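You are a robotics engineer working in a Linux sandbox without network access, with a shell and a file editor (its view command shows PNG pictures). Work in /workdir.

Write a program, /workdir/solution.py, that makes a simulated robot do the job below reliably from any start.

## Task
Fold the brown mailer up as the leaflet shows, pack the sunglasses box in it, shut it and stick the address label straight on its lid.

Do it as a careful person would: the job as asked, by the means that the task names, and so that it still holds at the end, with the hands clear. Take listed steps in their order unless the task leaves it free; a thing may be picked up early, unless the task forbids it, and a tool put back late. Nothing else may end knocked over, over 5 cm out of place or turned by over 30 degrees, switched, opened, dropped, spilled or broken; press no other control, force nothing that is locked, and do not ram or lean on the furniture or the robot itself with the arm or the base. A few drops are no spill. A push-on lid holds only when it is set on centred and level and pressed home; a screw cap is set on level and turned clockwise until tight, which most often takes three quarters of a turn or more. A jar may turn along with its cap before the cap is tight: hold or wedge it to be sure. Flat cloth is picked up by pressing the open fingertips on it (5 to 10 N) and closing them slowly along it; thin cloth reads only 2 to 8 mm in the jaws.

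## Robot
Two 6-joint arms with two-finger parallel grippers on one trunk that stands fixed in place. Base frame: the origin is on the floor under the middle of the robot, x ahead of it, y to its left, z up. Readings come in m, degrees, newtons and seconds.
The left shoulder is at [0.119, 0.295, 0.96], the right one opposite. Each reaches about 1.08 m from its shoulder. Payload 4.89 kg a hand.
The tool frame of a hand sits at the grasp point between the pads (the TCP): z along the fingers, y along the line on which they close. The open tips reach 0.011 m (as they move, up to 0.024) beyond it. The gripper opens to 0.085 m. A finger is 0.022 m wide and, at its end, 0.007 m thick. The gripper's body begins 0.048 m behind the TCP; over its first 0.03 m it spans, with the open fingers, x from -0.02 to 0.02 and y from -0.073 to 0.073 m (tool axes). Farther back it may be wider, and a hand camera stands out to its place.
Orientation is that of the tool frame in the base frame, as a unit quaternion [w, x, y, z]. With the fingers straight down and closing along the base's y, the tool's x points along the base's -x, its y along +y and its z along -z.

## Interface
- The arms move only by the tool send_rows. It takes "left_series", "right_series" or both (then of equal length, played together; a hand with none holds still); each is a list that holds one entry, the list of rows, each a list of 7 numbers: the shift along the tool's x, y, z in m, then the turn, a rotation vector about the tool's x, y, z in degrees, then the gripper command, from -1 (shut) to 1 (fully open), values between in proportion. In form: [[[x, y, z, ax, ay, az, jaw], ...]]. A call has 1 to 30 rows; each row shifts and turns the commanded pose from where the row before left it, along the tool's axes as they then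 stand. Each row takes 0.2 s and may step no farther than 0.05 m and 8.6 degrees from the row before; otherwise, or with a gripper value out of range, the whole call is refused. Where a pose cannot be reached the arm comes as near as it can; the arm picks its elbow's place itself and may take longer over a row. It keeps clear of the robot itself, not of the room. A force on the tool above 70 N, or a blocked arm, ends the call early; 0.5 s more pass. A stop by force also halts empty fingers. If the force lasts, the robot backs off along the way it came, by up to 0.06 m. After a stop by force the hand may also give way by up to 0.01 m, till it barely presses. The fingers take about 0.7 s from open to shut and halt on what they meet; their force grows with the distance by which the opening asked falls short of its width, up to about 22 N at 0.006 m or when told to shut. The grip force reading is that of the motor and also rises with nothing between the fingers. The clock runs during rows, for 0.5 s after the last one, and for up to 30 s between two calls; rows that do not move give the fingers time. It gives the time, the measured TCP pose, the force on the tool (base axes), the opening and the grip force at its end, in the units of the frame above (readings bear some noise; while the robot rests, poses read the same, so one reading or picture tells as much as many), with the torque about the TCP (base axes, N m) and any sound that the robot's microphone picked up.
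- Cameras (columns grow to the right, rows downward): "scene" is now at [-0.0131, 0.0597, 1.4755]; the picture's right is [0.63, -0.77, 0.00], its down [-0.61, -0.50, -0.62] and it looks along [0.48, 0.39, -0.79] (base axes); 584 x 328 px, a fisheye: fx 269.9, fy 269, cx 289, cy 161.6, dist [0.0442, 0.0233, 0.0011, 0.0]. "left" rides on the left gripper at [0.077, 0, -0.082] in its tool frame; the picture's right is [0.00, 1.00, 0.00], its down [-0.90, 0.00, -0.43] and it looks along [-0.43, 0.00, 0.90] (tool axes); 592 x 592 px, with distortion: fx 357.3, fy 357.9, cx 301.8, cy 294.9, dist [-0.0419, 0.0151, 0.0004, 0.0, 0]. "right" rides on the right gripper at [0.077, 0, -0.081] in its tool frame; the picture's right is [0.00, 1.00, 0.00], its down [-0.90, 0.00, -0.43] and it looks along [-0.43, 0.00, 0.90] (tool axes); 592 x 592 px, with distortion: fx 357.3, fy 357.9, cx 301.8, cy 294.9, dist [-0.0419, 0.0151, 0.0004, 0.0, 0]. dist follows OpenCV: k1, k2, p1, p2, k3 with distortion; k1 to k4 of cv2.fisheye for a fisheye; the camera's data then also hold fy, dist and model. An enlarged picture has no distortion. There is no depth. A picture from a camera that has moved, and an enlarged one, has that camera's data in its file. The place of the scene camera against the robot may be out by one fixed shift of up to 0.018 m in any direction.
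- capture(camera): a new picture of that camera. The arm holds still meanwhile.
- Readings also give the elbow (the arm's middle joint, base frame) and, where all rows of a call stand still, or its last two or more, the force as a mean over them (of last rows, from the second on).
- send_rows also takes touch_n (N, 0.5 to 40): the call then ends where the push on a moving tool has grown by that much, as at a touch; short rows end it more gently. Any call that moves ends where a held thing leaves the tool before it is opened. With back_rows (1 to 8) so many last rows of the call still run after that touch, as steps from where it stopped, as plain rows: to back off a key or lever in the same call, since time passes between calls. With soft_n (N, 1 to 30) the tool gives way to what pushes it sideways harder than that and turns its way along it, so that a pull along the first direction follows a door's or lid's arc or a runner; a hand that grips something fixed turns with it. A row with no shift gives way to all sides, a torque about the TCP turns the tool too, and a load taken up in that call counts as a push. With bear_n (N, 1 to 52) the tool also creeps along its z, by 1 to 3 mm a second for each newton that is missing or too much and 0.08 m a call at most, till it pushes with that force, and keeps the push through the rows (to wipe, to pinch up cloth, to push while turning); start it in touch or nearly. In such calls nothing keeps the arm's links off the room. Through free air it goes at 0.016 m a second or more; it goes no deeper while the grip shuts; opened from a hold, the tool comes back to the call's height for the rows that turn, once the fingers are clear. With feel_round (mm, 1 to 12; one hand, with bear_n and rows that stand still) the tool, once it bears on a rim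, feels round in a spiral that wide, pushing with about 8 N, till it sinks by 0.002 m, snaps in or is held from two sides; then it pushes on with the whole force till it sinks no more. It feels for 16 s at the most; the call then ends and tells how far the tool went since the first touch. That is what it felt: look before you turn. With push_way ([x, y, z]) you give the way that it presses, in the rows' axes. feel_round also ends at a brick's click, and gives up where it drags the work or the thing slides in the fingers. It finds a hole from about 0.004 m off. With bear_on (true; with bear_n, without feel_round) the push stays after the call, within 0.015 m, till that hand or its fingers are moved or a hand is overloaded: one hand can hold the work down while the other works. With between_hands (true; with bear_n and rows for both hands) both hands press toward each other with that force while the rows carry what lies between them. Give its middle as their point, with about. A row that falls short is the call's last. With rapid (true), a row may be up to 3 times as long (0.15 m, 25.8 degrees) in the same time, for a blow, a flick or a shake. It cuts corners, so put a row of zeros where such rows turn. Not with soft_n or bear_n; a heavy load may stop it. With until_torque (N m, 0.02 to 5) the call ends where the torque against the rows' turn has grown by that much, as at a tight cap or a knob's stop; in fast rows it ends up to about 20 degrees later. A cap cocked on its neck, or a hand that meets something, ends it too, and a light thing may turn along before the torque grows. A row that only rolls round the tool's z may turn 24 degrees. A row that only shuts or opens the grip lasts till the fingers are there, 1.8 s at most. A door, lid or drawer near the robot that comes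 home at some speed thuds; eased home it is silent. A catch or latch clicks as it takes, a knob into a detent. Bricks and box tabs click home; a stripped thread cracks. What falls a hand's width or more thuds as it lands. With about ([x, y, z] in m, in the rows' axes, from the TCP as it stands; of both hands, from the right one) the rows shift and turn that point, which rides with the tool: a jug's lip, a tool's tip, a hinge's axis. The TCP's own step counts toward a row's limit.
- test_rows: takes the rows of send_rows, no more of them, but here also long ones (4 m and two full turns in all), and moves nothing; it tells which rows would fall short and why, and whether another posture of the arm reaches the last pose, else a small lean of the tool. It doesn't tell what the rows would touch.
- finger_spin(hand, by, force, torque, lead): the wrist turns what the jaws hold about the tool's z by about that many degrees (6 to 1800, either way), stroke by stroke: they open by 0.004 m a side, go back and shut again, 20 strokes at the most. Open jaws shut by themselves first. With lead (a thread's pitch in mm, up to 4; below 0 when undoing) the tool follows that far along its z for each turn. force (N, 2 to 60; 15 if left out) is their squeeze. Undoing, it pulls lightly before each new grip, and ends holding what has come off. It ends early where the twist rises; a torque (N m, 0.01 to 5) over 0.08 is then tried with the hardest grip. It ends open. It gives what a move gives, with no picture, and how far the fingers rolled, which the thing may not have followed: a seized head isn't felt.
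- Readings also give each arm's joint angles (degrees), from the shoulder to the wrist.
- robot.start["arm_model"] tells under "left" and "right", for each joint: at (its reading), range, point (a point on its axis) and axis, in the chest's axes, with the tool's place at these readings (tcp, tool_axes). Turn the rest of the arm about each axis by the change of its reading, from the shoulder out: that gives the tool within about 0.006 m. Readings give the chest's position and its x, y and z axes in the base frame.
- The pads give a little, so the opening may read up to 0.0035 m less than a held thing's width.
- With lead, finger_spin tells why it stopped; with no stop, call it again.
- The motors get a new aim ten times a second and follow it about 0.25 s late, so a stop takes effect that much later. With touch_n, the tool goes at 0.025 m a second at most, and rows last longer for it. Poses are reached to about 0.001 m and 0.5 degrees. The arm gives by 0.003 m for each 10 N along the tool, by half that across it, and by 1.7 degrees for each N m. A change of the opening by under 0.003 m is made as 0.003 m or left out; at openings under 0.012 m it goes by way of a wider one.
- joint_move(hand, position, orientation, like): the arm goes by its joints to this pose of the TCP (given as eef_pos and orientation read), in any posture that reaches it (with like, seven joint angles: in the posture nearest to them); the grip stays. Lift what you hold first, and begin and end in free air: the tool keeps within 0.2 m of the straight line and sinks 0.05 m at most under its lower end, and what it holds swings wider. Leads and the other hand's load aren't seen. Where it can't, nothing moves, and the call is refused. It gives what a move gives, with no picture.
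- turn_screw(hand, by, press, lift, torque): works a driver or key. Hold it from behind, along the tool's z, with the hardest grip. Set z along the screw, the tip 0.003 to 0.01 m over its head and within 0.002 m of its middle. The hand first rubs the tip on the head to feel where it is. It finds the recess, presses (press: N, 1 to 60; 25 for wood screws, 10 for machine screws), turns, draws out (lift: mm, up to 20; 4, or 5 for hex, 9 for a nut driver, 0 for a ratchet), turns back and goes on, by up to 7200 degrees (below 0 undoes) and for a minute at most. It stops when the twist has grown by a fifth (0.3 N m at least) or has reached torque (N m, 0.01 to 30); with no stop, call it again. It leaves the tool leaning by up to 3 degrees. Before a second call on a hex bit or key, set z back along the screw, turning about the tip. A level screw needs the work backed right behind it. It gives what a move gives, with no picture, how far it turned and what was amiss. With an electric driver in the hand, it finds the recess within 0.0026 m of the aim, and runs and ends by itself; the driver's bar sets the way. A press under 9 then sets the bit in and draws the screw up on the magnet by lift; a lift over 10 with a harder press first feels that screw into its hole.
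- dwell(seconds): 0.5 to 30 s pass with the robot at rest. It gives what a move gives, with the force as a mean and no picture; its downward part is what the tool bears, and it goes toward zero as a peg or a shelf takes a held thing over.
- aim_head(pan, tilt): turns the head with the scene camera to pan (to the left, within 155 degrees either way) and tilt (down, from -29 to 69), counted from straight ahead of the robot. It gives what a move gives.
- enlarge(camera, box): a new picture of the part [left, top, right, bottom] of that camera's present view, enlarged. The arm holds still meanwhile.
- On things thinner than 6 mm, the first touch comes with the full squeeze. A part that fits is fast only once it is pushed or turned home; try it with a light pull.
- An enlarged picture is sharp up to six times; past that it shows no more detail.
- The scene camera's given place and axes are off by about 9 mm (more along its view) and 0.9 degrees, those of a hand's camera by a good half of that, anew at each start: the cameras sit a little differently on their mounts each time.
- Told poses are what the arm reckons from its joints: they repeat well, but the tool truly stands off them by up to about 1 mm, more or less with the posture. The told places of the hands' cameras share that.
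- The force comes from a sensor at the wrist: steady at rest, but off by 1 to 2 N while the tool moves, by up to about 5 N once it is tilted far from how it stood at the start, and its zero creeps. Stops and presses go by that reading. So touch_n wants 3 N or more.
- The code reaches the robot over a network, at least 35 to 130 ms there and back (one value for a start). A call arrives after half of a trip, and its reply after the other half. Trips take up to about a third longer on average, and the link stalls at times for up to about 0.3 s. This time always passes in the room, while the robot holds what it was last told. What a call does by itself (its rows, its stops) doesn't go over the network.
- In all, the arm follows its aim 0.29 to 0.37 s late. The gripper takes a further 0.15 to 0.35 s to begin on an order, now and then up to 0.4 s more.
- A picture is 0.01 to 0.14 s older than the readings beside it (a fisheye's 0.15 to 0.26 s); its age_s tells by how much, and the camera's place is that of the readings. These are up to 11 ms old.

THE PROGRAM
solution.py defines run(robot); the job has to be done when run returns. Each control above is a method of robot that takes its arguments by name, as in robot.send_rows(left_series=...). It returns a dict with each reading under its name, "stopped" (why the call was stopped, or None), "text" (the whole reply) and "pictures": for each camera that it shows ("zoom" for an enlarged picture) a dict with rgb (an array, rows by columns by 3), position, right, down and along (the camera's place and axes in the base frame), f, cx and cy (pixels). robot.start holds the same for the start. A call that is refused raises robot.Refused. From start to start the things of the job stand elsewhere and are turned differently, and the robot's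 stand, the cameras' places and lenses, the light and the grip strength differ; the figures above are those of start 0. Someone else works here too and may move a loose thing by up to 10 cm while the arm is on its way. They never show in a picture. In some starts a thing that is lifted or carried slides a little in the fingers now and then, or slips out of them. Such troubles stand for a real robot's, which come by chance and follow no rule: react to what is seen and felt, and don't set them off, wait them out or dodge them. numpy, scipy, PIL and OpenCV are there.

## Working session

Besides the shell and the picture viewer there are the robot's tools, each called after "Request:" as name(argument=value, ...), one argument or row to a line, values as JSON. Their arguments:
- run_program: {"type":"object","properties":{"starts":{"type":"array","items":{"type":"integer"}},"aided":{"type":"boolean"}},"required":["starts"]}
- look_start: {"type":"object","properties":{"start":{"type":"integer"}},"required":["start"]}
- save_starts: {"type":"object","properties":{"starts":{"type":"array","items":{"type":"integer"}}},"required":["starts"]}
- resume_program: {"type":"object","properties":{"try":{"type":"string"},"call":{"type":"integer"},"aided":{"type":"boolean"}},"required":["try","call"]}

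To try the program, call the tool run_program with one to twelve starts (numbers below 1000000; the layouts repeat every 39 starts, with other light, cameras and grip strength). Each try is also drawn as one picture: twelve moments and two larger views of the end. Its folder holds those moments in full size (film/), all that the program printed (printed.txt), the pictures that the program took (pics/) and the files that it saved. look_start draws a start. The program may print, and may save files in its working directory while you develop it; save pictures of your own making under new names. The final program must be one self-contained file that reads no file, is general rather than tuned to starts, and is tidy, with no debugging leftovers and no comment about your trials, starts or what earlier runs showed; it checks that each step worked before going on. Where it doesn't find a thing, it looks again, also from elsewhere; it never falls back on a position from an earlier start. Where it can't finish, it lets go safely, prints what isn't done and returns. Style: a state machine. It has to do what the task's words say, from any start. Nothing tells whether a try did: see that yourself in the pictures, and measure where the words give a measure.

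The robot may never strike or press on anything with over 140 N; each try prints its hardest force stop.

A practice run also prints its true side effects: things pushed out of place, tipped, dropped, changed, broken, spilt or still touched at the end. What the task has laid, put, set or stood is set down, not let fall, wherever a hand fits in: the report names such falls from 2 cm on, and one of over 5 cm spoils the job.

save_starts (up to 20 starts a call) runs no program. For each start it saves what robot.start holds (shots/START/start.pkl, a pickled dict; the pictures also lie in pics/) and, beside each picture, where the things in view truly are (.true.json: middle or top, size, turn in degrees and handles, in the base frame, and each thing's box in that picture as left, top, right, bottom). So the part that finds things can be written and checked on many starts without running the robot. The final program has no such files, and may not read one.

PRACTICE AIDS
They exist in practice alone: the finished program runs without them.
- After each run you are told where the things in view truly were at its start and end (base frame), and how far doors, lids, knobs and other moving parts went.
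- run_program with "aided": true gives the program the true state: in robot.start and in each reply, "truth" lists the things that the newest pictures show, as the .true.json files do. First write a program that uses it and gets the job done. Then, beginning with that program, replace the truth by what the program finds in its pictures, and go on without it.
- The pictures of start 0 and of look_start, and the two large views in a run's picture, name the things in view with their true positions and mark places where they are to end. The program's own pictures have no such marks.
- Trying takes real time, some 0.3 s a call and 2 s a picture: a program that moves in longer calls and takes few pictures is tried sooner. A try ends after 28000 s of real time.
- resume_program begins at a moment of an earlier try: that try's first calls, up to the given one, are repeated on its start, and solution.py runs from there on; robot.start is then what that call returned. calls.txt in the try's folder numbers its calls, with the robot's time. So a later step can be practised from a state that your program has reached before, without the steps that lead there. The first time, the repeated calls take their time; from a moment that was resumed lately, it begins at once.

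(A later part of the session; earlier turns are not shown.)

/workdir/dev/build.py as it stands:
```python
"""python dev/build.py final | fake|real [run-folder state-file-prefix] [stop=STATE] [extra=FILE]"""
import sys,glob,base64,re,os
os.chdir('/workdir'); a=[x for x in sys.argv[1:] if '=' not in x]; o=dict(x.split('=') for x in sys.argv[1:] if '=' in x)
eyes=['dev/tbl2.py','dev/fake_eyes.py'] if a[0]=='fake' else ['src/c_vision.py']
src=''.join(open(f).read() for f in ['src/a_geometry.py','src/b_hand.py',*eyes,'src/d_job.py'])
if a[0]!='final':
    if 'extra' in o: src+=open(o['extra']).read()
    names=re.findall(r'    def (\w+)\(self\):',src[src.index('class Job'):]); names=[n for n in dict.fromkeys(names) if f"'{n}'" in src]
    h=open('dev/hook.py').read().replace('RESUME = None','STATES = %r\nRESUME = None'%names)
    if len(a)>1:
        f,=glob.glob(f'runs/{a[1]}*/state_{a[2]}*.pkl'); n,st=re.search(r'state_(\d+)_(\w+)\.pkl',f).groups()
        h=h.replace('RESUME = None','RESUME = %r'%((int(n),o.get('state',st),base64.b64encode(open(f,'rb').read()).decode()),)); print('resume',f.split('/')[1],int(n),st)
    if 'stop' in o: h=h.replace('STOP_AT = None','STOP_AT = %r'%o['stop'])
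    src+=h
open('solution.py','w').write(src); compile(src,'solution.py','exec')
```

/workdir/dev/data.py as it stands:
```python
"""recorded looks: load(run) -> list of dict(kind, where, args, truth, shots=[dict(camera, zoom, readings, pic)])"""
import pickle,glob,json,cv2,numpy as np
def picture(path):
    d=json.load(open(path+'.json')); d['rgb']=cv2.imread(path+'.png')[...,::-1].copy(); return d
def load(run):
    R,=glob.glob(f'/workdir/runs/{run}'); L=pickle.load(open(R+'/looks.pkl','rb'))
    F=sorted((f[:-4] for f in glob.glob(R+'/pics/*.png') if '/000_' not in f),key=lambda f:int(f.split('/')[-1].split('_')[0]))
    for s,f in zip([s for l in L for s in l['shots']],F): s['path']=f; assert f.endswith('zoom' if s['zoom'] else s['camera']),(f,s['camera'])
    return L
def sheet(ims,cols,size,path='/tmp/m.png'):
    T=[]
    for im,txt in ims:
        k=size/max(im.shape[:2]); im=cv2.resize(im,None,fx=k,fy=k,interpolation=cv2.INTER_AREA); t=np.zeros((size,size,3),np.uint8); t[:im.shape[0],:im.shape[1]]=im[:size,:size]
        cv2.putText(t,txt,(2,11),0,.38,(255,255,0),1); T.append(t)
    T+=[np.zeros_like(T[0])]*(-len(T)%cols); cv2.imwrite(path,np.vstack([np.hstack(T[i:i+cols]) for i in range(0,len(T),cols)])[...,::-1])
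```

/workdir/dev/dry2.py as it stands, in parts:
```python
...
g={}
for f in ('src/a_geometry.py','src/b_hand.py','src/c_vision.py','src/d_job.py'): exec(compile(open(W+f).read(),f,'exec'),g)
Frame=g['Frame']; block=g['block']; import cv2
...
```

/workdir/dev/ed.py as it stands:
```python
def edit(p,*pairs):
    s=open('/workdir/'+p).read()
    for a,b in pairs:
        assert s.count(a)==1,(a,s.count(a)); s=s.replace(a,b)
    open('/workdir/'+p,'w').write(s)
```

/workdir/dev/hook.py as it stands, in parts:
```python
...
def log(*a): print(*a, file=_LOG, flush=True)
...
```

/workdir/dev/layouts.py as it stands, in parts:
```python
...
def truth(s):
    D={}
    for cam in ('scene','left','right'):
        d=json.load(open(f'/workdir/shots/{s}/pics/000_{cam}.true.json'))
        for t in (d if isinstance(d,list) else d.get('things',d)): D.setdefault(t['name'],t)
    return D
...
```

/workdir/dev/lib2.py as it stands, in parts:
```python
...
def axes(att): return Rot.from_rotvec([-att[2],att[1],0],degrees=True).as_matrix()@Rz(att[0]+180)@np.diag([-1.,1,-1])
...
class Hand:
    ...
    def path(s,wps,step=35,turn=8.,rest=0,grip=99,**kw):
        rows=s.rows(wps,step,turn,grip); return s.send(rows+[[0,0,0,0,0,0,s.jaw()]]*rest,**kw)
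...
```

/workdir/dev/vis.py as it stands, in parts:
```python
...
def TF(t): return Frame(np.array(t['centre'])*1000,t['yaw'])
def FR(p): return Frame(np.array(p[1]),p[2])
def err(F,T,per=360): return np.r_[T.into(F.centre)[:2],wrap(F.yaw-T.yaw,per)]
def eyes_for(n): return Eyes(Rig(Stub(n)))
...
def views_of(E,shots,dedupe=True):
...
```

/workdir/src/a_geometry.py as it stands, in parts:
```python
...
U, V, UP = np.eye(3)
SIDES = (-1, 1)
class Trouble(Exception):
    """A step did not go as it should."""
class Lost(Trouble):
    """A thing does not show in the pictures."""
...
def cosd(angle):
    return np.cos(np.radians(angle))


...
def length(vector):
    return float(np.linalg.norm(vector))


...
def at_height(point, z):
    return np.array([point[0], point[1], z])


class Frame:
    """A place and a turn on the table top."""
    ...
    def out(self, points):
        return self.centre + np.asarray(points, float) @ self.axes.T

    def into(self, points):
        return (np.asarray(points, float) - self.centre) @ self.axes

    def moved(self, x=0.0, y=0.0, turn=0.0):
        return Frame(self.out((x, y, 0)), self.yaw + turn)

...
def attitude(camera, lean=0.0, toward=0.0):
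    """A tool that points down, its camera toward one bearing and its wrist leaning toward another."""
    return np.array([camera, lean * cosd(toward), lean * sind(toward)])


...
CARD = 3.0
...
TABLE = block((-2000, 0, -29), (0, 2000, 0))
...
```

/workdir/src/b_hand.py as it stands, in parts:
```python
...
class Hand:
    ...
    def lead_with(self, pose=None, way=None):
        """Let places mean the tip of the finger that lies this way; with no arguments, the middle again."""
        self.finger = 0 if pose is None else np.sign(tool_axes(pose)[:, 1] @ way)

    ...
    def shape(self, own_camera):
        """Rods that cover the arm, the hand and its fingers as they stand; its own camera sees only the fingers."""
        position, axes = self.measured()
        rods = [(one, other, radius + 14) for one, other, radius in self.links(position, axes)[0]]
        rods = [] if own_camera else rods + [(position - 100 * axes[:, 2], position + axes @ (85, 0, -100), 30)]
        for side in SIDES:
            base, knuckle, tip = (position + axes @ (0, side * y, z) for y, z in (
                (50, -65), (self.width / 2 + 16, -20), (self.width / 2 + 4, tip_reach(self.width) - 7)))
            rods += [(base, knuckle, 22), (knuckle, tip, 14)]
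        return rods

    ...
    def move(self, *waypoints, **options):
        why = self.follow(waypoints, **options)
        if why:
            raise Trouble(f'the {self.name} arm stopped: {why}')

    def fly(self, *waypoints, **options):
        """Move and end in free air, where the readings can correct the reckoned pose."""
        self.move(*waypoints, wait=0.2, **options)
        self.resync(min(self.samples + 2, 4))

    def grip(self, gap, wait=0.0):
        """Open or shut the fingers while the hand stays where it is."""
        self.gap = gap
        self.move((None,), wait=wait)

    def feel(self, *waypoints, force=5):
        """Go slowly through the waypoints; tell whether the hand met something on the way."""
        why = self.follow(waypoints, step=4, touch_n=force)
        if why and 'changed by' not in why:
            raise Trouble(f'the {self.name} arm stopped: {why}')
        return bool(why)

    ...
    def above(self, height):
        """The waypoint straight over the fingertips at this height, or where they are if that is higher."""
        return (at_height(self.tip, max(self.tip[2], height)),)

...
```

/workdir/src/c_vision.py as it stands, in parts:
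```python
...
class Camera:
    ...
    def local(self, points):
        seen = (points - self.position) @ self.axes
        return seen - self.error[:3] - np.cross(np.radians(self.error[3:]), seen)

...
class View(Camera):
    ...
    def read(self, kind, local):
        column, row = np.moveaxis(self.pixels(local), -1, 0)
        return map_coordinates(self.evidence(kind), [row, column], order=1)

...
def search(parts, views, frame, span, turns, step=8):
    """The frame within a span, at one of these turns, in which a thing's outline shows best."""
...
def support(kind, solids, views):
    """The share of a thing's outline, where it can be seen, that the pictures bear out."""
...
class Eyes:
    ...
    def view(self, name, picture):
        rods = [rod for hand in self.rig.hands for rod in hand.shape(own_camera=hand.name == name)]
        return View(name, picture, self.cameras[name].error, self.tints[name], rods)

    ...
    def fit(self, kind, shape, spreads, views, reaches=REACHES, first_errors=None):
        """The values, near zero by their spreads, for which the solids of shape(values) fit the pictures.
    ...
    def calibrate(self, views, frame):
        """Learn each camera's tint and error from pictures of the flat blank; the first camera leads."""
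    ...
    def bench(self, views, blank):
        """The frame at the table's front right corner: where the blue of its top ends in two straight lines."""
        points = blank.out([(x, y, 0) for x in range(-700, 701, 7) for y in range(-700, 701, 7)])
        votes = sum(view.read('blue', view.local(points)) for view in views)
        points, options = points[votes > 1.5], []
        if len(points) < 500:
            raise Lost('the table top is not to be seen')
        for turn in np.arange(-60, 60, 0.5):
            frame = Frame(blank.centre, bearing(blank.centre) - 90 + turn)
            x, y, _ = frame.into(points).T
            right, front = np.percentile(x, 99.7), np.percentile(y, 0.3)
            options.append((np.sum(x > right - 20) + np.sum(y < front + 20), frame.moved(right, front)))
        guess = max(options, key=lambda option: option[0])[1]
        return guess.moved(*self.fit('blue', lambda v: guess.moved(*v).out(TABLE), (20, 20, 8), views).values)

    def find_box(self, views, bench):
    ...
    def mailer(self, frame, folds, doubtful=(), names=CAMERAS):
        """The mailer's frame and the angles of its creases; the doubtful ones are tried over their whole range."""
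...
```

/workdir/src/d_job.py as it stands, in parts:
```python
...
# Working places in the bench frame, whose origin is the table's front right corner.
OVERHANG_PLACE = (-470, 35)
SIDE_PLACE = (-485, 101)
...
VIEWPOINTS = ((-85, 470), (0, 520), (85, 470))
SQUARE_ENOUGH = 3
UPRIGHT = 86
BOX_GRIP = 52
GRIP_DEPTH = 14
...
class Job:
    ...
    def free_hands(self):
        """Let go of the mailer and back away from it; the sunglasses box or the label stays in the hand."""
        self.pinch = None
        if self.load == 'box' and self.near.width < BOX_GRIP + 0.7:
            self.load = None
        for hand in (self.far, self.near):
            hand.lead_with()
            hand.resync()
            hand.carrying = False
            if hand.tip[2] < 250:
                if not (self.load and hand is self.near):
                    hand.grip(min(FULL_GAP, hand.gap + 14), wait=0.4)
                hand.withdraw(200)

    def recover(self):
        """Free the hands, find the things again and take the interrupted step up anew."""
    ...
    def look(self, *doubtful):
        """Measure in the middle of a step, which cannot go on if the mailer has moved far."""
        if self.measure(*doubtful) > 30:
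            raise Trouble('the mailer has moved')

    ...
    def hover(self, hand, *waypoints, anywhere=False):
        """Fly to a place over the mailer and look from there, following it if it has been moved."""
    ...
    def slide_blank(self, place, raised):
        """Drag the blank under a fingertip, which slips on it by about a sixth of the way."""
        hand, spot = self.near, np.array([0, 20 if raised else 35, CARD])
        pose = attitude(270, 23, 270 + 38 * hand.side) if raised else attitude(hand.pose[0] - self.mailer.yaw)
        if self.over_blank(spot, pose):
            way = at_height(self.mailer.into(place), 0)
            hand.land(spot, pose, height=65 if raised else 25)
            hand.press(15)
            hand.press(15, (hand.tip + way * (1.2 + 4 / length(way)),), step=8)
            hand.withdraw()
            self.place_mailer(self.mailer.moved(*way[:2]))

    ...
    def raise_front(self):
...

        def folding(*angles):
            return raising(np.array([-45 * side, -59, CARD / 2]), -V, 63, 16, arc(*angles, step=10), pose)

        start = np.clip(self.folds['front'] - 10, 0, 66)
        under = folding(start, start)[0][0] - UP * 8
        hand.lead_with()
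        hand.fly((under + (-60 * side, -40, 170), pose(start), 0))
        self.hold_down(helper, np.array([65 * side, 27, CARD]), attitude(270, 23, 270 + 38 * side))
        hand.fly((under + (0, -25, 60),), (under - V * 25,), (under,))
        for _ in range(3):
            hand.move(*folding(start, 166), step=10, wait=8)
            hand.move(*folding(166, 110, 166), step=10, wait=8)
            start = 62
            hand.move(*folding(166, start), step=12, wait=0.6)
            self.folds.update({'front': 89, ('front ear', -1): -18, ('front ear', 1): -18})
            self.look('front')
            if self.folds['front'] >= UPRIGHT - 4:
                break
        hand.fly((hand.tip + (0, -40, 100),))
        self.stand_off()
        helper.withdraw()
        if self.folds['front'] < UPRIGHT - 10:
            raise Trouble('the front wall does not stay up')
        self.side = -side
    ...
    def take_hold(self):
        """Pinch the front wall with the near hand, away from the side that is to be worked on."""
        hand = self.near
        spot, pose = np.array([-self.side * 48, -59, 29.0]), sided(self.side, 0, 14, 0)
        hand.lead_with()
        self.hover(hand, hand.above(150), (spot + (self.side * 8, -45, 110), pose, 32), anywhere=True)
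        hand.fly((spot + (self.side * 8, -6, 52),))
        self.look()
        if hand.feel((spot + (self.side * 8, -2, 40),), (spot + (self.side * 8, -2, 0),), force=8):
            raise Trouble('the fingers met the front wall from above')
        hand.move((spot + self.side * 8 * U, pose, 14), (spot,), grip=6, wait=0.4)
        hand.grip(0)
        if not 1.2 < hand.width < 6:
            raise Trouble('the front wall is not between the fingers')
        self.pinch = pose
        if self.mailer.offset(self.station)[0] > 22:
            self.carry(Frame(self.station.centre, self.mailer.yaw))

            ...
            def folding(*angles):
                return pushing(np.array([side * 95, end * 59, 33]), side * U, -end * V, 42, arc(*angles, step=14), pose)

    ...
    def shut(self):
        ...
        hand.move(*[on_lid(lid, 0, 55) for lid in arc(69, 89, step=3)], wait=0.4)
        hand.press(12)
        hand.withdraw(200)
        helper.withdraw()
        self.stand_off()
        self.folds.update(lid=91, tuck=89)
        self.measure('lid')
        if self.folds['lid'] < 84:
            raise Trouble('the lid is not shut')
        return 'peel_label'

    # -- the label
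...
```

View /tmp/m.png

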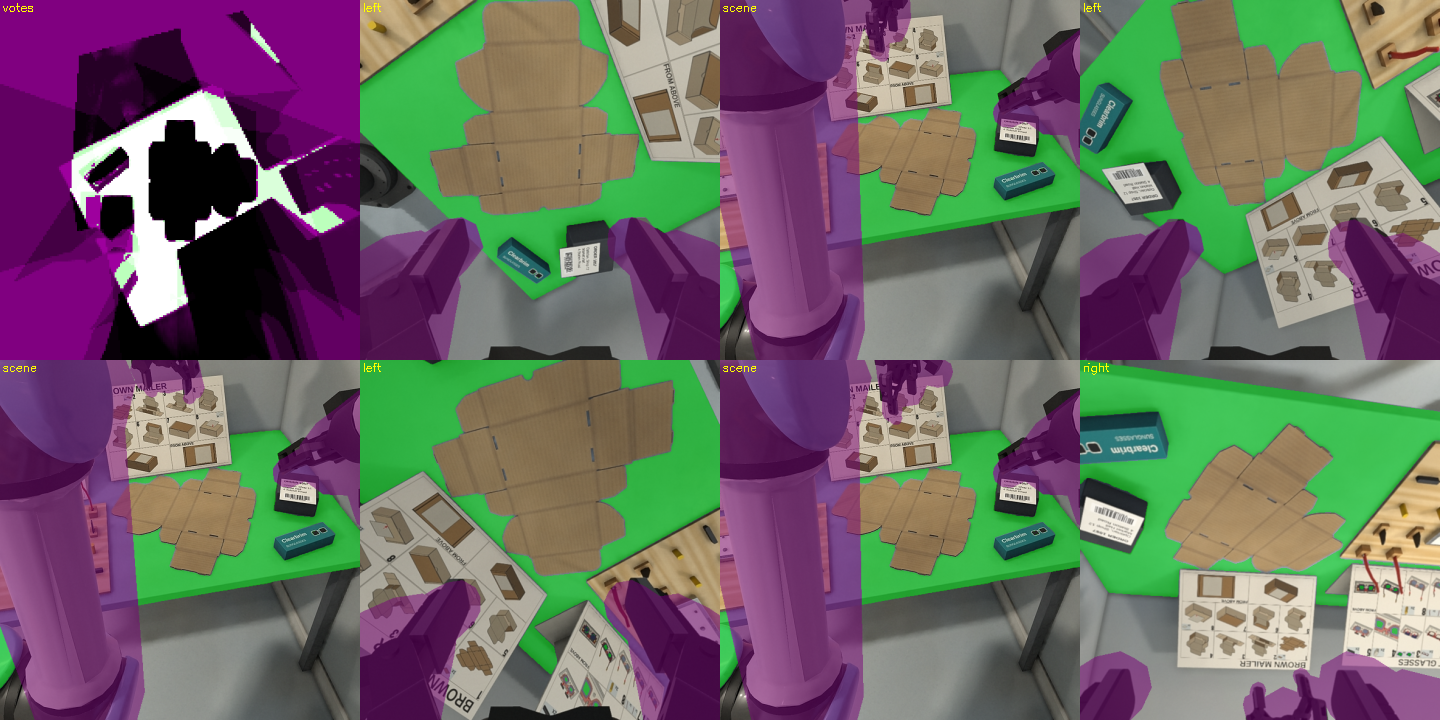

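```bash
cd /workdir && python - <<'E'
import sys; sys.path.insert(0,'dev')
from ed import edit
edit('src/b_hand.py',
("""        rods = [] if own_camera else rods + [(position - 100 * axes[:, 2], position + axes @ (85, 0, -100), 30)]
""","""        rods += [(position - 100 * axes[:, 2], position + axes @ (85, 0, -100), 30), (self.shoulder - UP * 160, self.shoulder, 90)]
        rods = [] if own_camera else rods
"""))
edit('src/c_vision.py',
("""        points = blank.out([(x, y, 0) for x in range(-700, 701, 7) for y in range(-700, 701, 7)])
        votes = sum(view.read('blue', view.local(points)) for view in views)
        points, options = points[votes > 1.5], []
""","""        u, v = np.mgrid[-700:701:7, -700:701:7]
        points = blank.out(np.dstack([u, v, 0 * u]))
        blue = sum(view.read('blue', view.local(points)) for view in views) > 1.5
        _, patches = cv2.connectedComponents((blue | (np.hypot(u, v - 60) < 200)).astype(np.uint8))
        points, options = points[blue & (patches == patches[100, 100])], []
"""),
("""        return guess.moved(*self.fit('blue', lambda v: guess.moved(*v).out(TABLE), (20, 20, 8), views).values)
""","""        fit = self.fit('blue', lambda values: guess.moved(*values).out(TABLE), (20, 20, 8), views)
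        if fit.share < PLAIN:
            raise Lost('the edges of the table do not show plainly')
        return guess.moved(*fit.values)
"""))
edit('src/d_job.py',
("""            way = at_height(self.mailer.into(place), 0)
            hand.land""","""            way = at_height(self.mailer.into(place), 0)
            way /= np.ceil(length(way) / LONGEST_SLIDE)
            hand.land"""),
("SQUARE_ENOUGH = 3\n","SQUARE_ENOUGH = 3\nLONGEST_SLIDE = 130\n"))
E
cat > /tmp/b.py <<'E'
exec(open('/workdir/dev/vis.py').read())
PLAIN=0
for run,n in (('045_start56',56),('045_start42',42),('044_start39',39),('044_start41',41)):
    L=load(run); E=eyes_for(n); l=[l for l in L if l['kind']=='calibrate'][0]; V_=views_of(E,l['shots'],False); M=E.calibrate(V_,FR(l['args'][1])); B=E.bench(V_,M)
    o,y=tb[n%39]; print(run,err(B,Frame(o*1000,y).moved(747,-166)),E.shares, 'blank',err(M,TF(truth(n%39)['brown mailer'])))
    print('  wrong',[round(support('blue',B.moved(*d).out(TABLE),V_),2) for d in ((0,-130),(0,30),(40,0),(-100,0))])
E
python /tmp/b.py; sed -n '/===== raise_front 148/,/===== present_side 193/p' runs/045_start42/log.txt | cut -c1-210
```

```text
045_start56 [-2.7 -1.2 -0.2] [0.98, 0.46] blank [ 0.1 -2.  -0.1]
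  wrong [np.float64(0.14), np.float64(0.12), np.float64(0.35), np.float64(0.29)]
045_start42 [-4.1  0.9 -0.1] [0.98, 0.67] blank [-0.4 -1.1 -0.6]
  wrong [np.float64(0.21), np.float64(0.21), np.float64(0.44), np.float64(0.45)]
044_start39 [-4.9 -1.7 -0.3] [0.97, 0.41] blank [-0.1  0.7 -0.4]
  wrong [np.float64(0.13), np.float64(0.12), np.float64(0.29), np.float64(0.29)]
044_start41 [-7.5 -0.4 -0.2] [0.98, 0.65] blank [-0.8 -0.1 -0.7]
  wrong [np.float64(0.26), np.float64(0.23), np.float64(0.39), np.float64(0.38)]
===== raise_front 148
149 t246 raise_front:1321<work:974 l 29 tip [-105 -163 137] F [1 1 0] w0.0  
150 t248 hover:1073<hold_down:1088 r 7 tip [96 -13 121] F [-0 1 -0] w0.0  
153 SEE mailer [-473 33 0] lid2 r-frontear1 cpu0.2 | 
154 t251 hold_down:1089<raise_front:1322 r 3 tip [82 5 68] F [-0 0 -0] w0.0  
155 t255 hold_down:1089<raise_front:1322 r 20 tip [67 25 7] F [-1 1 1] w0.0 stopped in row 19 touch 
156 t258 hold_down:1089<raise_front:1322 r 8 tip [67 25 7] F [1 -4 29] w0.0  
159 SEE mailer [-473 33 0] back96 cpu0.5 | 
160 t261 raise_front:1323<work:974 l 8 tip [-46 -123 -31] F [1 1 0] w0.0  
161 t266 raise_front:1325<work:974 l 30 tip [-45 -23 33] F [0 0 4] w0.0 stopped in row 25 (right hand): the force on the tool passed its limit at 70 N (the readings are from after the stop); the commanded pose 
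TROUBLE raise_front the left arm stopped: stopped in row 25 (right hand): the force on the tool passed its limit at 70 N (the readings are from after the stop); the commanded pose is now the measured one
===== recover 161
162 t268 free_hands:998<recover:1008 l 3 tip [-44 -23 33] F [2 -1 2] w14.1  
163 t270 free_hands:999<recover:1008 l 8 tip [-80 -150 198] F [1 1 -0] w14.1  
164 t272 free_hands:998<recover:1008 r 3 tip [67 26 7] F [-0 1 4] w14.4  
165 t274 free_hands:999<recover:1008 r 8 tip [116 -37 199] F [0 1 -1] w14.1  
166 t280 stand_off:1098<recover:1009 l 23 tip [-385 -76 424] F [1 0 0] w84.7  
167 t282 sight:1104<seek:1110 r 10 tip [43 -12 447] F [-0 -0 -0] w85.1  
170 SEE mailer [-471 40 -2] front74 l-frontear-1 cpu0.7 | 
===== align 170
===== raise_front 170
171 t288 raise_front:1321<work:974 l 22 tip [-105 -131 199] F [1 1 0] w0.0  
172 t291 hover:1073<hold_down:1088 r 11 tip [96 -13 122] F [-0 1 0] w0.0  
175 SEE mailer [-471 40 -2]  cpu0.2 | 
176 t293 hold_down:1089<raise_front:1322 r 3 tip [83 5 68] F [-0 1 -1] w0.0  
177 t298 hold_down:1089<raise_front:1322 r 20 tip [66 25 7] F [-1 1 1] w0.0 stopped in row 19 touch 
178 t300 hold_down:1089<raise_front:1322 r 8 tip [67 25 6] F [0 -3 30] w0.0  
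181 SEE mailer [-472 39 -2]  cpu0.2 | 
182 t303 raise_front:1323<work:974 l 8 tip [-46 -92 30] F [1 1 0] w0.0  
183 t309 raise_front:1325<work:974 l 30 tip [-46 -16 25] F [-1 -3 12] w0.0  
184 t314 raise_front:1325<work:974 l 22 tip [-46 -16 24] F [-1 -3 11] w0.0  
185 t321 raise_front:1326<work:974 l 30 tip [-46 -17 23] F [-2 -5 10] w0.0  
186 t327 raise_front:1326<work:974 l 24 tip [-46 -17 23] F [-1 -5 9] w0.0  
187 t330 raise_front:1328<work:974 l 15 tip [-46 -93 36] F [1 1 0] w0.0  
190 SEE mailer [-472 42 -3] front105 l-frontear-41 r-frontear-40 cpu0.4 | 
191 t333 raise_front:1333<work:974 l 5 tip [-44 -136 136] F [1 1 0] w0.0  
192 t339 stand_off:1098<raise_front:1334 l 24 tip [-382 -106 423] F [1 0 -0] w85.1  
193 t341 raise_front:1335<work:974 r 7 tip [102 -20 138] F [-0 1 -0] w0.0  
===== present_side 193
```

```bash
cd /workdir && cat > dev/shots.py <<'E'
"""python dev/shots.py RUN call call ... [cols=N size=N]: montage of the pictures of the looks ending at these calls"""
import sys,os; sys.path.insert(0,'/workdir/dev'); from data import *
if os.path.exists('/tmp/m.png'): os.remove('/tmp/m.png')
o=dict(x.split('=') for x in sys.argv[2:] if '=' in x); calls=[int(x) for x in sys.argv[2:] if '=' not in x]
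L=load(sys.argv[1]); ims=[(picture(s['path'])['rgb'],'%d %s'%(l['call'],s['camera'])) for l in L if l['call'] in calls for s in l['shots'] if 'path' in s and s['camera'][0] in o.get('cams','lrs')]
sheet(ims,int(o.get('cols',3)),int(o.get('size',440)))
E
python dev/shots.py 045_start42 159 170; grep -n "raise_front" runs/043_start11/log.txt runs/042_start0/log.txt | cut -c1-170 | head -40
```

```text
runs/043_start11/log.txt:55:===== raise_front 66
runs/043_start11/log.txt:56:67 t134 hover:543<raise_front:731 r 24 tip [105 -163 135] F [1 -1 0] w0.0  
runs/043_start11/log.txt:58:71 t138 raise_front:732 l 11 tip [-69 22 24] F [0 -0 -0] w0.0  M=[-446 20 1 -1] liw=0 lwt=0 bw=96 lid=1
runs/043_start11/log.txt:59:72 t140 raise_front:732 l 8 tip [-68 25 7] F [0 -0 1] w0.0 stopped in row 7 touch M=[-445 21 1 -1]
runs/043_start11/log.txt:60:73 t143 raise_front:732 l 8 tip [-68 24 6] F [-4 -3 29] w0.0  
runs/043_start11/log.txt:62:77 t146 raise_front:734 r 8 tip [46 -124 -32] F [1 -3 0] w0.0  
runs/043_start11/log.txt:63:78 t152 raise_front:736 r 30 tip [45 -17 26] F [-0 -12 18] w0.0  M=[-444 27 1 2] lfe=-28 fw=147 rfe=-28
runs/043_start11/log.txt:64:79 t159 raise_front:736 r 30 tip [45 -17 26] F [-0 -11 17] w0.0  M=[-444 28 1 2] lfe=-30 fw=148 rfe=-30
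runs/043_start11/log.txt:65:80 t161 raise_front:736 r 4 tip [45 -17 26] F [-0 -10 16] w0.0  lfe=-32 rfe=-32
runs/043_start11/log.txt:66:81 t168 raise_front:737 r 30 tip [45 -18 24] F [-0 -12 18] w0.0  M=[-444 29 1 3] liw=-0 lfe=-31 rfe=-31 rwt=-0
runs/043_start11/log.txt:67:82 t173 raise_front:737 r 24 tip [45 -18 24] F [-0 -12 18] w0.0  
runs/043_start11/log.txt:68:83 t177 raise_front:739 r 15 tip [45 -94 32] F [0 -2 0] w0.0  lfe=-15 fw=88 rfe=-15
runs/043_start11/log.txt:70:87 t179 raise_front:744 r 4 tip [36 -145 128] F [0 -2 -0] w0.0  
runs/043_start11/log.txt:71:88 t185 stand_off:553<raise_front:745 r 26 tip [24 -402 422] F [0 -2 0] w84.7  
runs/043_start11/log.txt:72:89 t187 raise_front:746 l 7 tip [-106 -20 138] F [0 0 -1] w0.0  M=[-444 28 1 3]
runs/042_start0/log.txt:111:===== raise_front 163
runs/042_start0/log.txt:112:164 t232 hover:543<raise_front:730 r 26 tip [103 -160 133] F [1 0 1] w0.0  
runs/042_start0/log.txt:114:168 t236 raise_front:731<method:1238 l 11 tip [-69 22 24] F [-1 -1 1] w0.0  M=[-447 24 1 0] liw=-0 bw=96 lid=1
runs/042_start0/log.txt:115:169 t238 raise_front:731<method:1238 l 8 tip [-67 25 7] F [-1 -0 2] w0.0 stopped in row 7 (left hand): the force on the tool changed by as muc
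runs/042_start0/log.txt:116:170 t241 raise_front:731<method:1238 l 8 tip [-67 25 6] F [-4 -2 30] w0.0  
runs/042_start0/log.txt:118:174 t243 raise_front:733<method:1238 r 8 tip [44 -120 -35] F [1 -0 1] w0.0  
runs/042_start0/log.txt:119:175 t250 raise_front:735<method:1238 r 30 tip [44 -16 27] F [-0 -9 18] w0.0  M=[-446 30 1 3] lfe=-26 fw=146 rfe=-26
runs/042_start0/log.txt:120:176 t257 raise_front:735<method:1238 r 30 tip [44 -16 26] F [-0 -8 17] w0.0  lfe=-28 fw=147 rfe=-28
runs/042_start0/log.txt:121:177 t259 raise_front:735<method:1238 r 5 tip [44 -16 26] F [-0 -8 17] w0.0  
runs/042_start0/log.txt:122:178 t265 raise_front:736<method:1238 r 30 tip [45 -17 24] F [0 -11 17] w0.0  M=[-446 31 1 4] lfe=-29 rfe=-29
runs/042_start0/log.txt:123:179 t271 raise_front:736<method:1238 r 24 tip [45 -17 24] F [0 -10 17] w0.0  
runs/042_start0/log.txt:124:180 t275 raise_front:738<method:1238 r 15 tip [45 -93 33] F [1 0 1] w0.0  lfe=-14 fw=88 rfe=-14
runs/042_start0/log.txt:126:184 t277 raise_front:743<method:1238 r 4 tip [36 -144 129] F [1 0 0] w0.0  
runs/042_start0/log.txt:127:185 t282 stand_off:553<raise_front:744 r 26 tip [43 -399 422] F [1 0 0] w85.2  
runs/042_start0/log.txt:128:186 t285 raise_front:745<method:1238 l 7 tip [-106 -19 138] F [-1 1 0] w0.0  
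```

View /tmp/m.png

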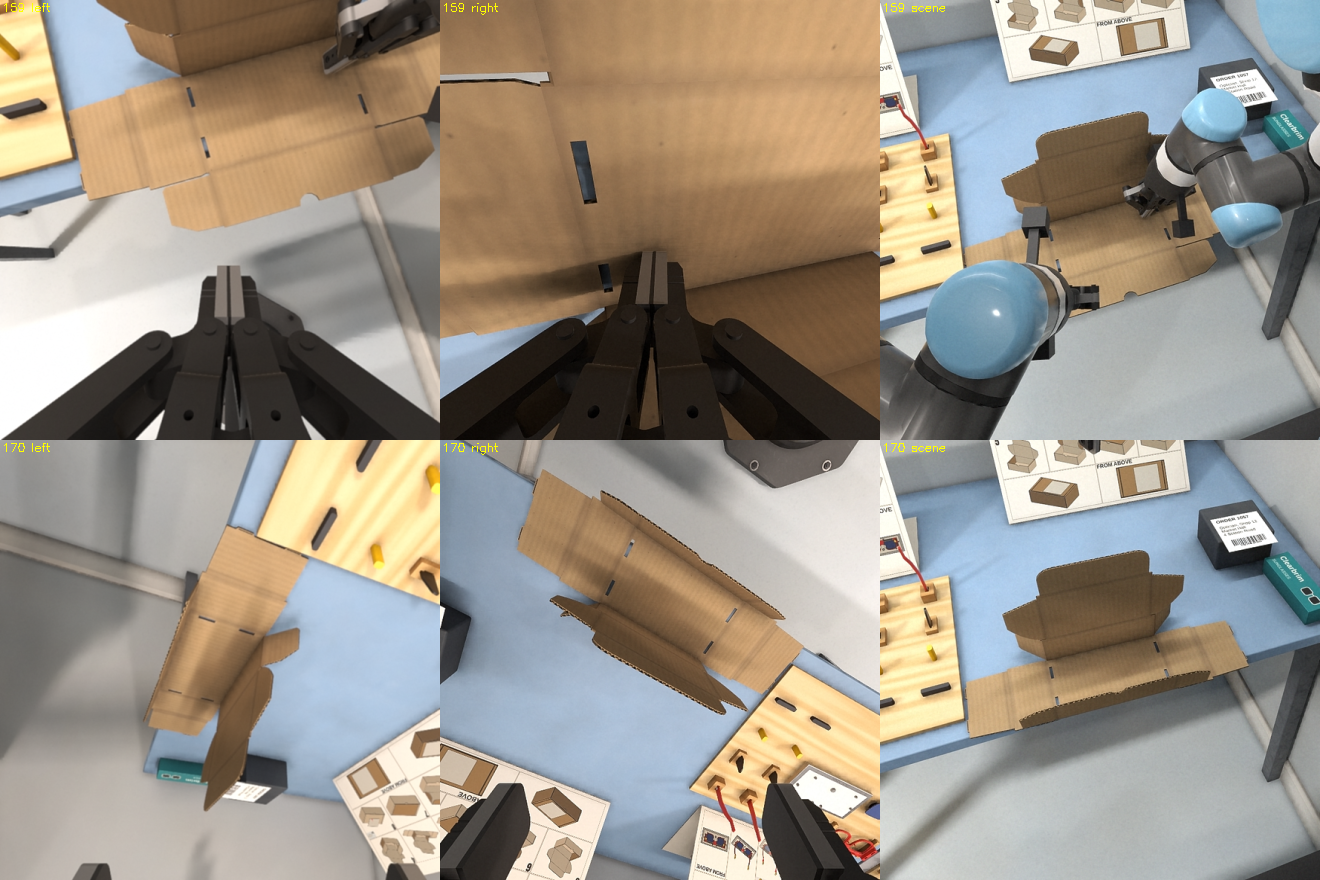

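```bash
cd /workdir && cat > dev/lg.py <<'E'
"""python dev/lg.py RUN [from] [to] [-a]: compact log; without -a only loaded moves, looks and events"""
import sys,re,glob
a=[x for x in sys.argv[1:] if x[0]!='-']; lo=int(a[1]) if len(a)>1 else 0; hi=int(a[2]) if len(a)>2 else 9999; n=0
for line in open(glob.glob(f'/workdir/runs/{a[0]}*/log.txt')[0]):
    m=re.match(r'(?:===== \w+ )?(\d+)',line); n=int(m[1]) if m else n
    if not lo<=n<=hi: continue
    m=re.match(r'(\d+) (t\d+) (\w+):(\d+)\S* ([lr]) \d+ tip (\[.*?\]) F \[(.*?)\] w(\S+) (.*)',line)
    if m:
        F=[int(x) for x in m[7].split()]; rest=m[9].strip().replace('stopped in row','row')
        if '-a' in sys.argv or max(map(abs,F))>4 or (rest and 'touch' not in rest): print(m[1],m[3][:9]+':'+m[4],m[5],m[6],'F',*F,'w'+m[8],rest[:110])
    elif 'SEE mailer' in line and '-a' not in sys.argv and re.search(r'\]  cpu',line): continue
    else: print(re.sub(r' cpu\S+ \|','',line.strip())[:170].replace('SEE ',''))
E
python dev/lg.py 045_start42 99 148; python dev/lg.py 045_start42 193
```

```text
===== lift_back 99
115 lift_back:1257 l [-1 24 6] F -4 -5 31 w0.0 
122 mailer [-474 36 1] back25
===== raise_back 122
129 hold_down:1089 l [-186 -0 4] F -2 -2 31 w0.0 
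137 raise_bac:1294 r [30 16 20] F -1 3 13 w0.0 
138 raise_bac:1294 r [30 16 19] F -1 3 12 w0.0 
140 raise_bac:1294 r [30 16 20] F 0 5 10 w0.0 
141 raise_bac:1294 r [30 16 20] F -1 4 10 w0.0 
146 mailer [-473 33 0] back100 l-backear-42 r-backear-42
===== raise_front 148
===== present_side 193
197 mailer [-471 41 -3] front95 l-frontear-37 r-frontear-38
205 carry:1383 r [60 52 26] F 1 -5 10 w2.9 
206 present_s:1396 r [48 -59 26] F -3 -4 14 w2.9 
208 mailer [-484 101 42] front91 r-backear-41
===== fold_ears 208
221 mailer [-485 100 42] front92 r-frontear-35 r-backear-44
===== raise_side 227
236 mailer [-485 102 42] front87
===== roll_side 236
239 roll_side:1471 l [-100 -12 24] F 6 0 0 w14.4 
244 mailer [-484 99 42] back84 r-backear-45
247 roll_side:1484 l [-93 -5 67] F 0 -1 18 w0.0 
===== fold_wing 249
252 mailer [-485 100 42] back87 r-backear-41
259 mailer [-485 102 42] back89 l-wing90
261 let_go:1363 r [49 -59 26] F -3 -4 13 w2.9 
===== present_side 263
271 mailer [-484 101 42] r-frontear-33
275 carry:1383 r [93 -41 26] F -1 -3 8 w2.9 
276 carry:1383 r [48 60 27] F 1 -2 6 w2.9 
277 present_s:1396 r [-48 -60 27] F 0 3 15 w2.9 
279 mailer [-485 101 -138] back91 tuck-0 r-frontear-37
===== fold_ears 279
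===== raise_side 295
===== roll_side 304
307 roll_side:1471 l [99 -12 24] F -6 -1 -1 w15.6 
315 roll_side:1484 l [93 -5 66] F 0 2 19 w0.0 
===== crease_tuck 317
323 crease_tu:1510 l [58 25 174] F -9 -1 6 w3.2 
324 crease_tu:1511 l [58 29 194] F -8 0 1 w3.2 
===== fold_wing 328
338 mailer [-486 101 -138] lid-1
===== face_front 339
340 face_fron:1563 r [-49 -60 26] F 1 3 14 w2.9 
341 carry:1383 r [-52 65 26] F -4 -2 14 w3.2 
342 carry:1383 r [-8 22 26] F 1 4 13 w3.2 
343 let_go:1363 r [-49 -60 26] F 2 -2 13 w3.2 
===== fetch_box 348
PLAN shove_box [-132 -12]
352 box [-84 107 93]
355 shove_box:1164 r [-86 106 39] F -1 -2 9 w0.0 
356 shove_box:1165 r [-231 92 39] F 1 -2 9 w0.0 
360 box [-225 94 84]
===== fetch_box 360
===== pick_box 360
364 box [-226 93 84]
368 box [-226 93 84]
===== pack 373
378 mailer [-447 164 25] r-wing90
381 posed (array([ 578.91797143, -193.68420504,  832.02187827]), array([[-4.24934575e-01, -8.83467666e-01, -1.
388 mailer [-445 160 25] l-wing90
391 shows 0.8223684210526315
===== face_front 391
===== shut 391
398 hold_down:1089 l [-103 -0 61] F 0 -2 14 w0.0 
401 mailer [-445 161 25] front91
406 shut:1662 r [0 -6 125] F 0 -2 2 w35.9 row 17 (right hand): the held thing left the tool; the commanded pose is now the measured one
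411 shut:1666 r [0 -22 62] F 0 2 12 w57.2 
417 mailer [-443 160 24] lid107 l-wing93
===== peel_label 417
422 feeder [-143 231 -2]
426 feeder [-143 231 -2]
429 peel_labe:1710 r [-35 -18 85] F 0 -6 2 w0.4 
===== stick_label 431
435 mailer [-441 157 24] front95
437 posed (array([ 710.51628938, -150.45365004,  917.18568976]), array([[ 0.40475455,  0.01043501,  0.91436583
441 mailer [-442 159 24] front91
446 stick_lab:1749 r [-19 -10 74] F 1 0 7 w18.1 
447 stick_lab:1751 r [-19 7 66] F -1 1 5 w73.2 
===== rub_label 448
454 rub_label:1764 r [16 2 65] F -1 -4 9 w0.0 
456 rub_label:1764 r [15 35 67] F -1 -3 9 w0.0 
458 rub_label:1764 r [48 35 66] F -2 -3 9 w0.0 
460 rub_label:1764 r [48 2 65] F 0 -4 9 w0.0 
462 rub_label:1764 r [48 -33 64] F -1 -4 12 w0.0 
464 rub_label:1764 r [15 -32 64] F -1 -4 9 w0.0 
466 rub_label:1764 r [-18 -31 64] F -1 -5 9 w0.0 
468 rub_label:1764 r [-18 2 65] F -1 -5 10 w0.0 
470 rub_label:1764 r [-18 35 67] F 0 -4 10 w0.0 
477 posed (array([ 663.08969013, -173.36341811,  804.60815205]), array([[ 0.39441416,  0.91865969, -0.02240185
```

View /workdir/runs/045_start42/film.png

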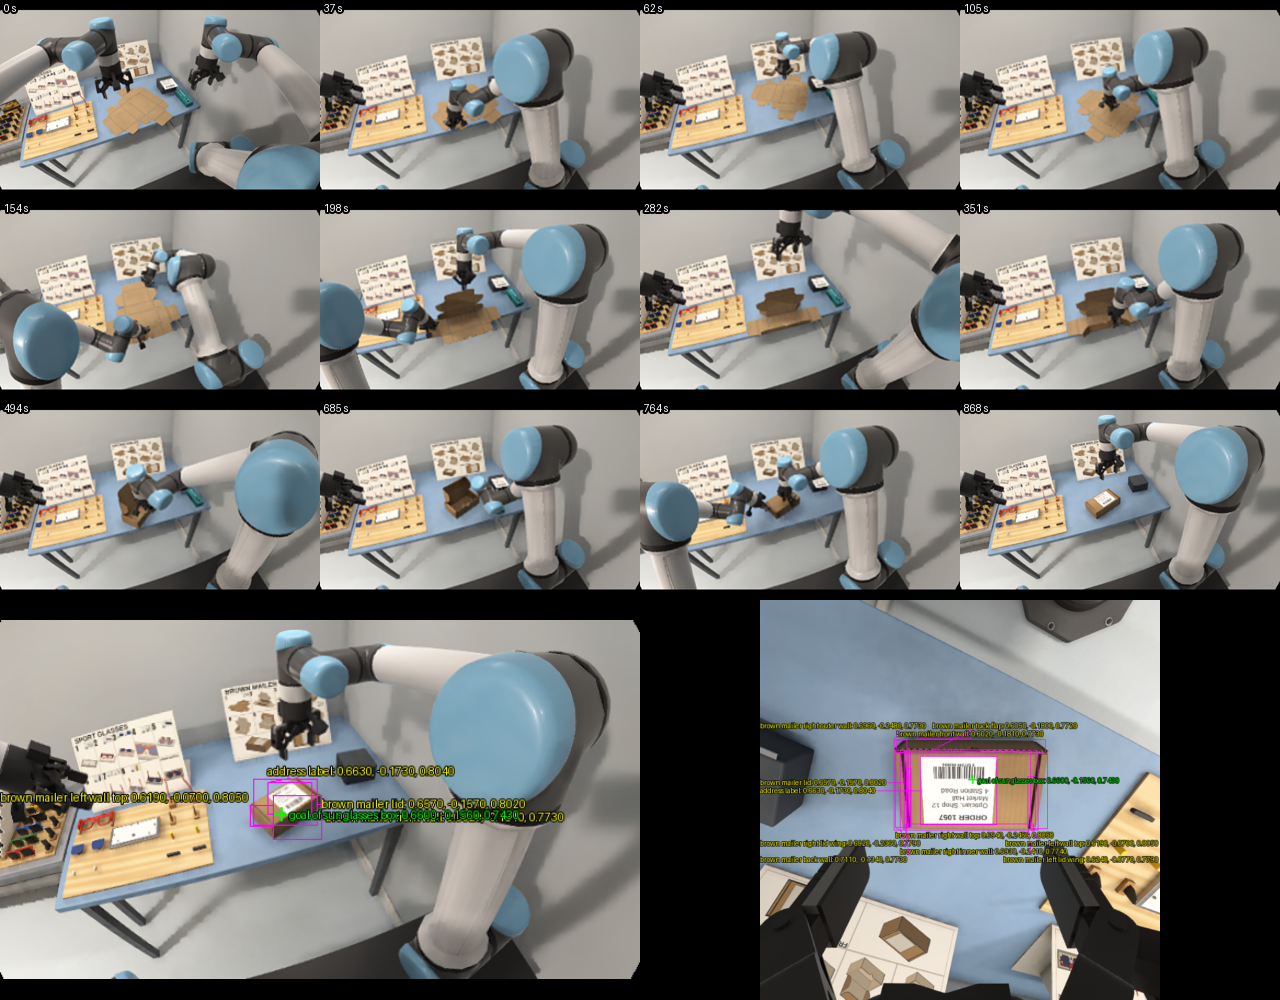

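```bash
cd /workdir && python - <<'E'
import sys; sys.path.insert(0,'dev')
from ed import edit
edit('src/c_vision.py',
("""        u, v = np.mgrid[-700:701:7, -700:701:7]
        points = blank.out(np.dstack([u, v, 0 * u]))
        blue = sum(view.read('blue', view.local(points)) for view in views) > 1.5
""","""        def votes(points):
            return sum(view.read('blue', view.local(points)) for view in views)

        u, v = np.mgrid[-700:701:7, -700:701:7]
        points = blank.out(np.dstack([u, v, 0 * u]))
        blue = votes(points) > 1.5
"""),
("""        fit = self.fit('blue', lambda values: guess.moved(*values).out(TABLE), (20, 20, 8), views)
        if fit.share < PLAIN:
            raise Lost('the edges of the table do not show plainly')
        return guess.moved(*fit.values)
""","""        bench = guess.moved(*self.fit('blue', lambda values: guess.moved(*values).out(TABLE), (20, 20, 8), views).values)
        for edge, inward in ((np.linspace(0 * U, -650 * U), V), (np.linspace(0 * V, 500 * V), -U)):
            if np.mean((votes(bench.out(edge + inward * 12)) > 0.5) & (votes(bench.out(edge - inward * 45)) < -0.5)) < 0.3:
                raise Lost('the edges of the table do not show')
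        return bench
"""))
edit('src/d_job.py',
("OVERHANG_PLACE = (-470, 35)","OVERHANG_PLACE = (-464, 35)"),
("np.array([65 * side, 27, CARD]), attitude(270, 23, 270 + 38 * side))","np.array([65 * side, 33, CARD]), attitude(270, 23, 270 + 38 * side), force=38)"),
("""            hand.move(*folding(start, 166), step=10, wait=8)
            hand.move(*folding(166, 110, 166), step=10, wait=8)
            start = 62
            hand.move(*folding(166, start), step=12, wait=0.6)
            self.folds.update({'front': 89, ('front ear', -1): -18, ('front ear', 1): -18})
""","""            hand.move(*folding(start, 154), step=10, wait=8)
            hand.move(*folding(154, 110, 154), step=10, wait=8)
            start = 62
            hand.move(*folding(154, start), step=12, wait=0.6)
            self.folds.update({'front': 86, ('front ear', -1): -15, ('front ear', 1): -15})
"""),
("""        hand.lead_with()
        self.hover(hand, hand.above(150), (spot + (self.side * 8, -45, 110), pose, 32), anywhere=True)
        hand.fly((spot + (self.side * 8, -6, 52),))
        self.look()
        if hand.feel((spot + (self.side * 8, -2, 40),), (spot + (self.side * 8, -2, 0),), force=8):
            raise Trouble('the fingers met the front wall from above')
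        hand.move((spot + self.side * 8 * U, pose, 14), (spot,), grip=6, wait=0.4)
        hand.grip(0)
""","""        beside, free = spot + self.side * 8 * U, max(self.folds['inner', side] for side in SIDES) < 80
        hand.lead_with()
        self.hover(hand, hand.above(150), (beside + (0, -45, 110), pose, 44 if free else 32), anywhere=True)
        hand.fly((beside + (0, -6, 52),))
        self.look()
        astride = beside - V * (2 + 50 * cosd(self.folds['front']) * free)
        if hand.feel((astride + UP * 42,), (astride,), force=8):
            raise Trouble('the fingers met the front wall from above')
        hand.move((beside, pose, 14), (spot,), grip=6, wait=0.4)
        hand.grip(0)
"""),
("""        self.pinch = pose
        if self.mailer.offset""","""        self.pinch, self.folds['front'] = pose, 90
        if self.mailer.offset"""),
("""            raise Trouble('the lid is not shut')
""","""            raise Trouble('the lid is not shut')
        self.folds['lid'] = 91
"""),
)
E
cat > /tmp/b.py <<'E'
exec(open('/workdir/dev/vis.py').read())
for run,n in (('045_start56',56),('045_start42',42),('044_start39',39),('044_start41',41)):
    L=load(run); E=eyes_for(n); l=[l for l in L if l['kind']=='calibrate'][0]; V_=views_of(E,l['shots'],False); M=E.calibrate(V_,FR(l['args'][1])); B0=E.bench(V_,M)
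    votes=lambda p:sum(view.read('blue', view.local(p)) for view in V_)
    print(run,[[round(float(np.mean((votes(B.out(edge + inward * 12)) > 0.5) & (votes(B.out(edge - inward * 45)) < -0.5))),2) for edge, inward in ((np.linspace(0 * U, -650 * U), V), (np.linspace(0 * V, 500 * V), -U))] for B in (B0,B0.moved(50,-50),B0.moved(-60,50))])
E
python /tmp/b.py; python dev/dry2.py 31 17 | grep "calls\|raise_f\|take_h\|align"; python dev/build.py real
```

```text
045_start56 [[0.98, 0.64], [0.0, 0.0], [0.0, 0.04]]
045_start42 [[0.6, 1.0], [0.0, 0.0], [0.02, 0.0]]
044_start39 [[0.62, 0.34], [0.0, 0.0], [0.04, 0.0]]
044_start41 [[0.5, 0.9], [0.0, 0.0], [0.0, 0.0]]
31 calls 240 time 688 [-471.   39.] -10 [-464.   35.] skew [205, 0, 0]
17 calls 268 time 748 [-405.   46.] -15 [-421.   57.] -24 [-476.   46.] -24 [-464.   35.] skew [181, 0, 0]
hold_down:216<raise_f r block/rwing -0(31); table -2(31)
hold_down:216<raise_f l block/lwing -0(17); table -2(17)
raise_front:451 l slab 36(31)
raise_front:463 r block/rwing -1(31)
raise_front:463 l block/lwing -1(17)
take_hold:478<present r link/lwing 4(31)
take_hold:478<present l link/rwing 4(17)
take_hold:481<present r link/lwing -1(31)
take_hold:481<present l link/rwing -1(17)
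take_hold:483<present r link/lwing -4(31)
take_hold:483<present l link/rwing -4(17)
take_hold:484<present r link/lwing -2(31)
take_hold:484<present l link/rwing -2(17)
```

```bash
cd /workdir && sed -i 's/< -0.5)) < 0.3:/< -0.5)) < 0.15:/' src/c_vision.py && python dev/build.py real
```

```text
(no output)
```

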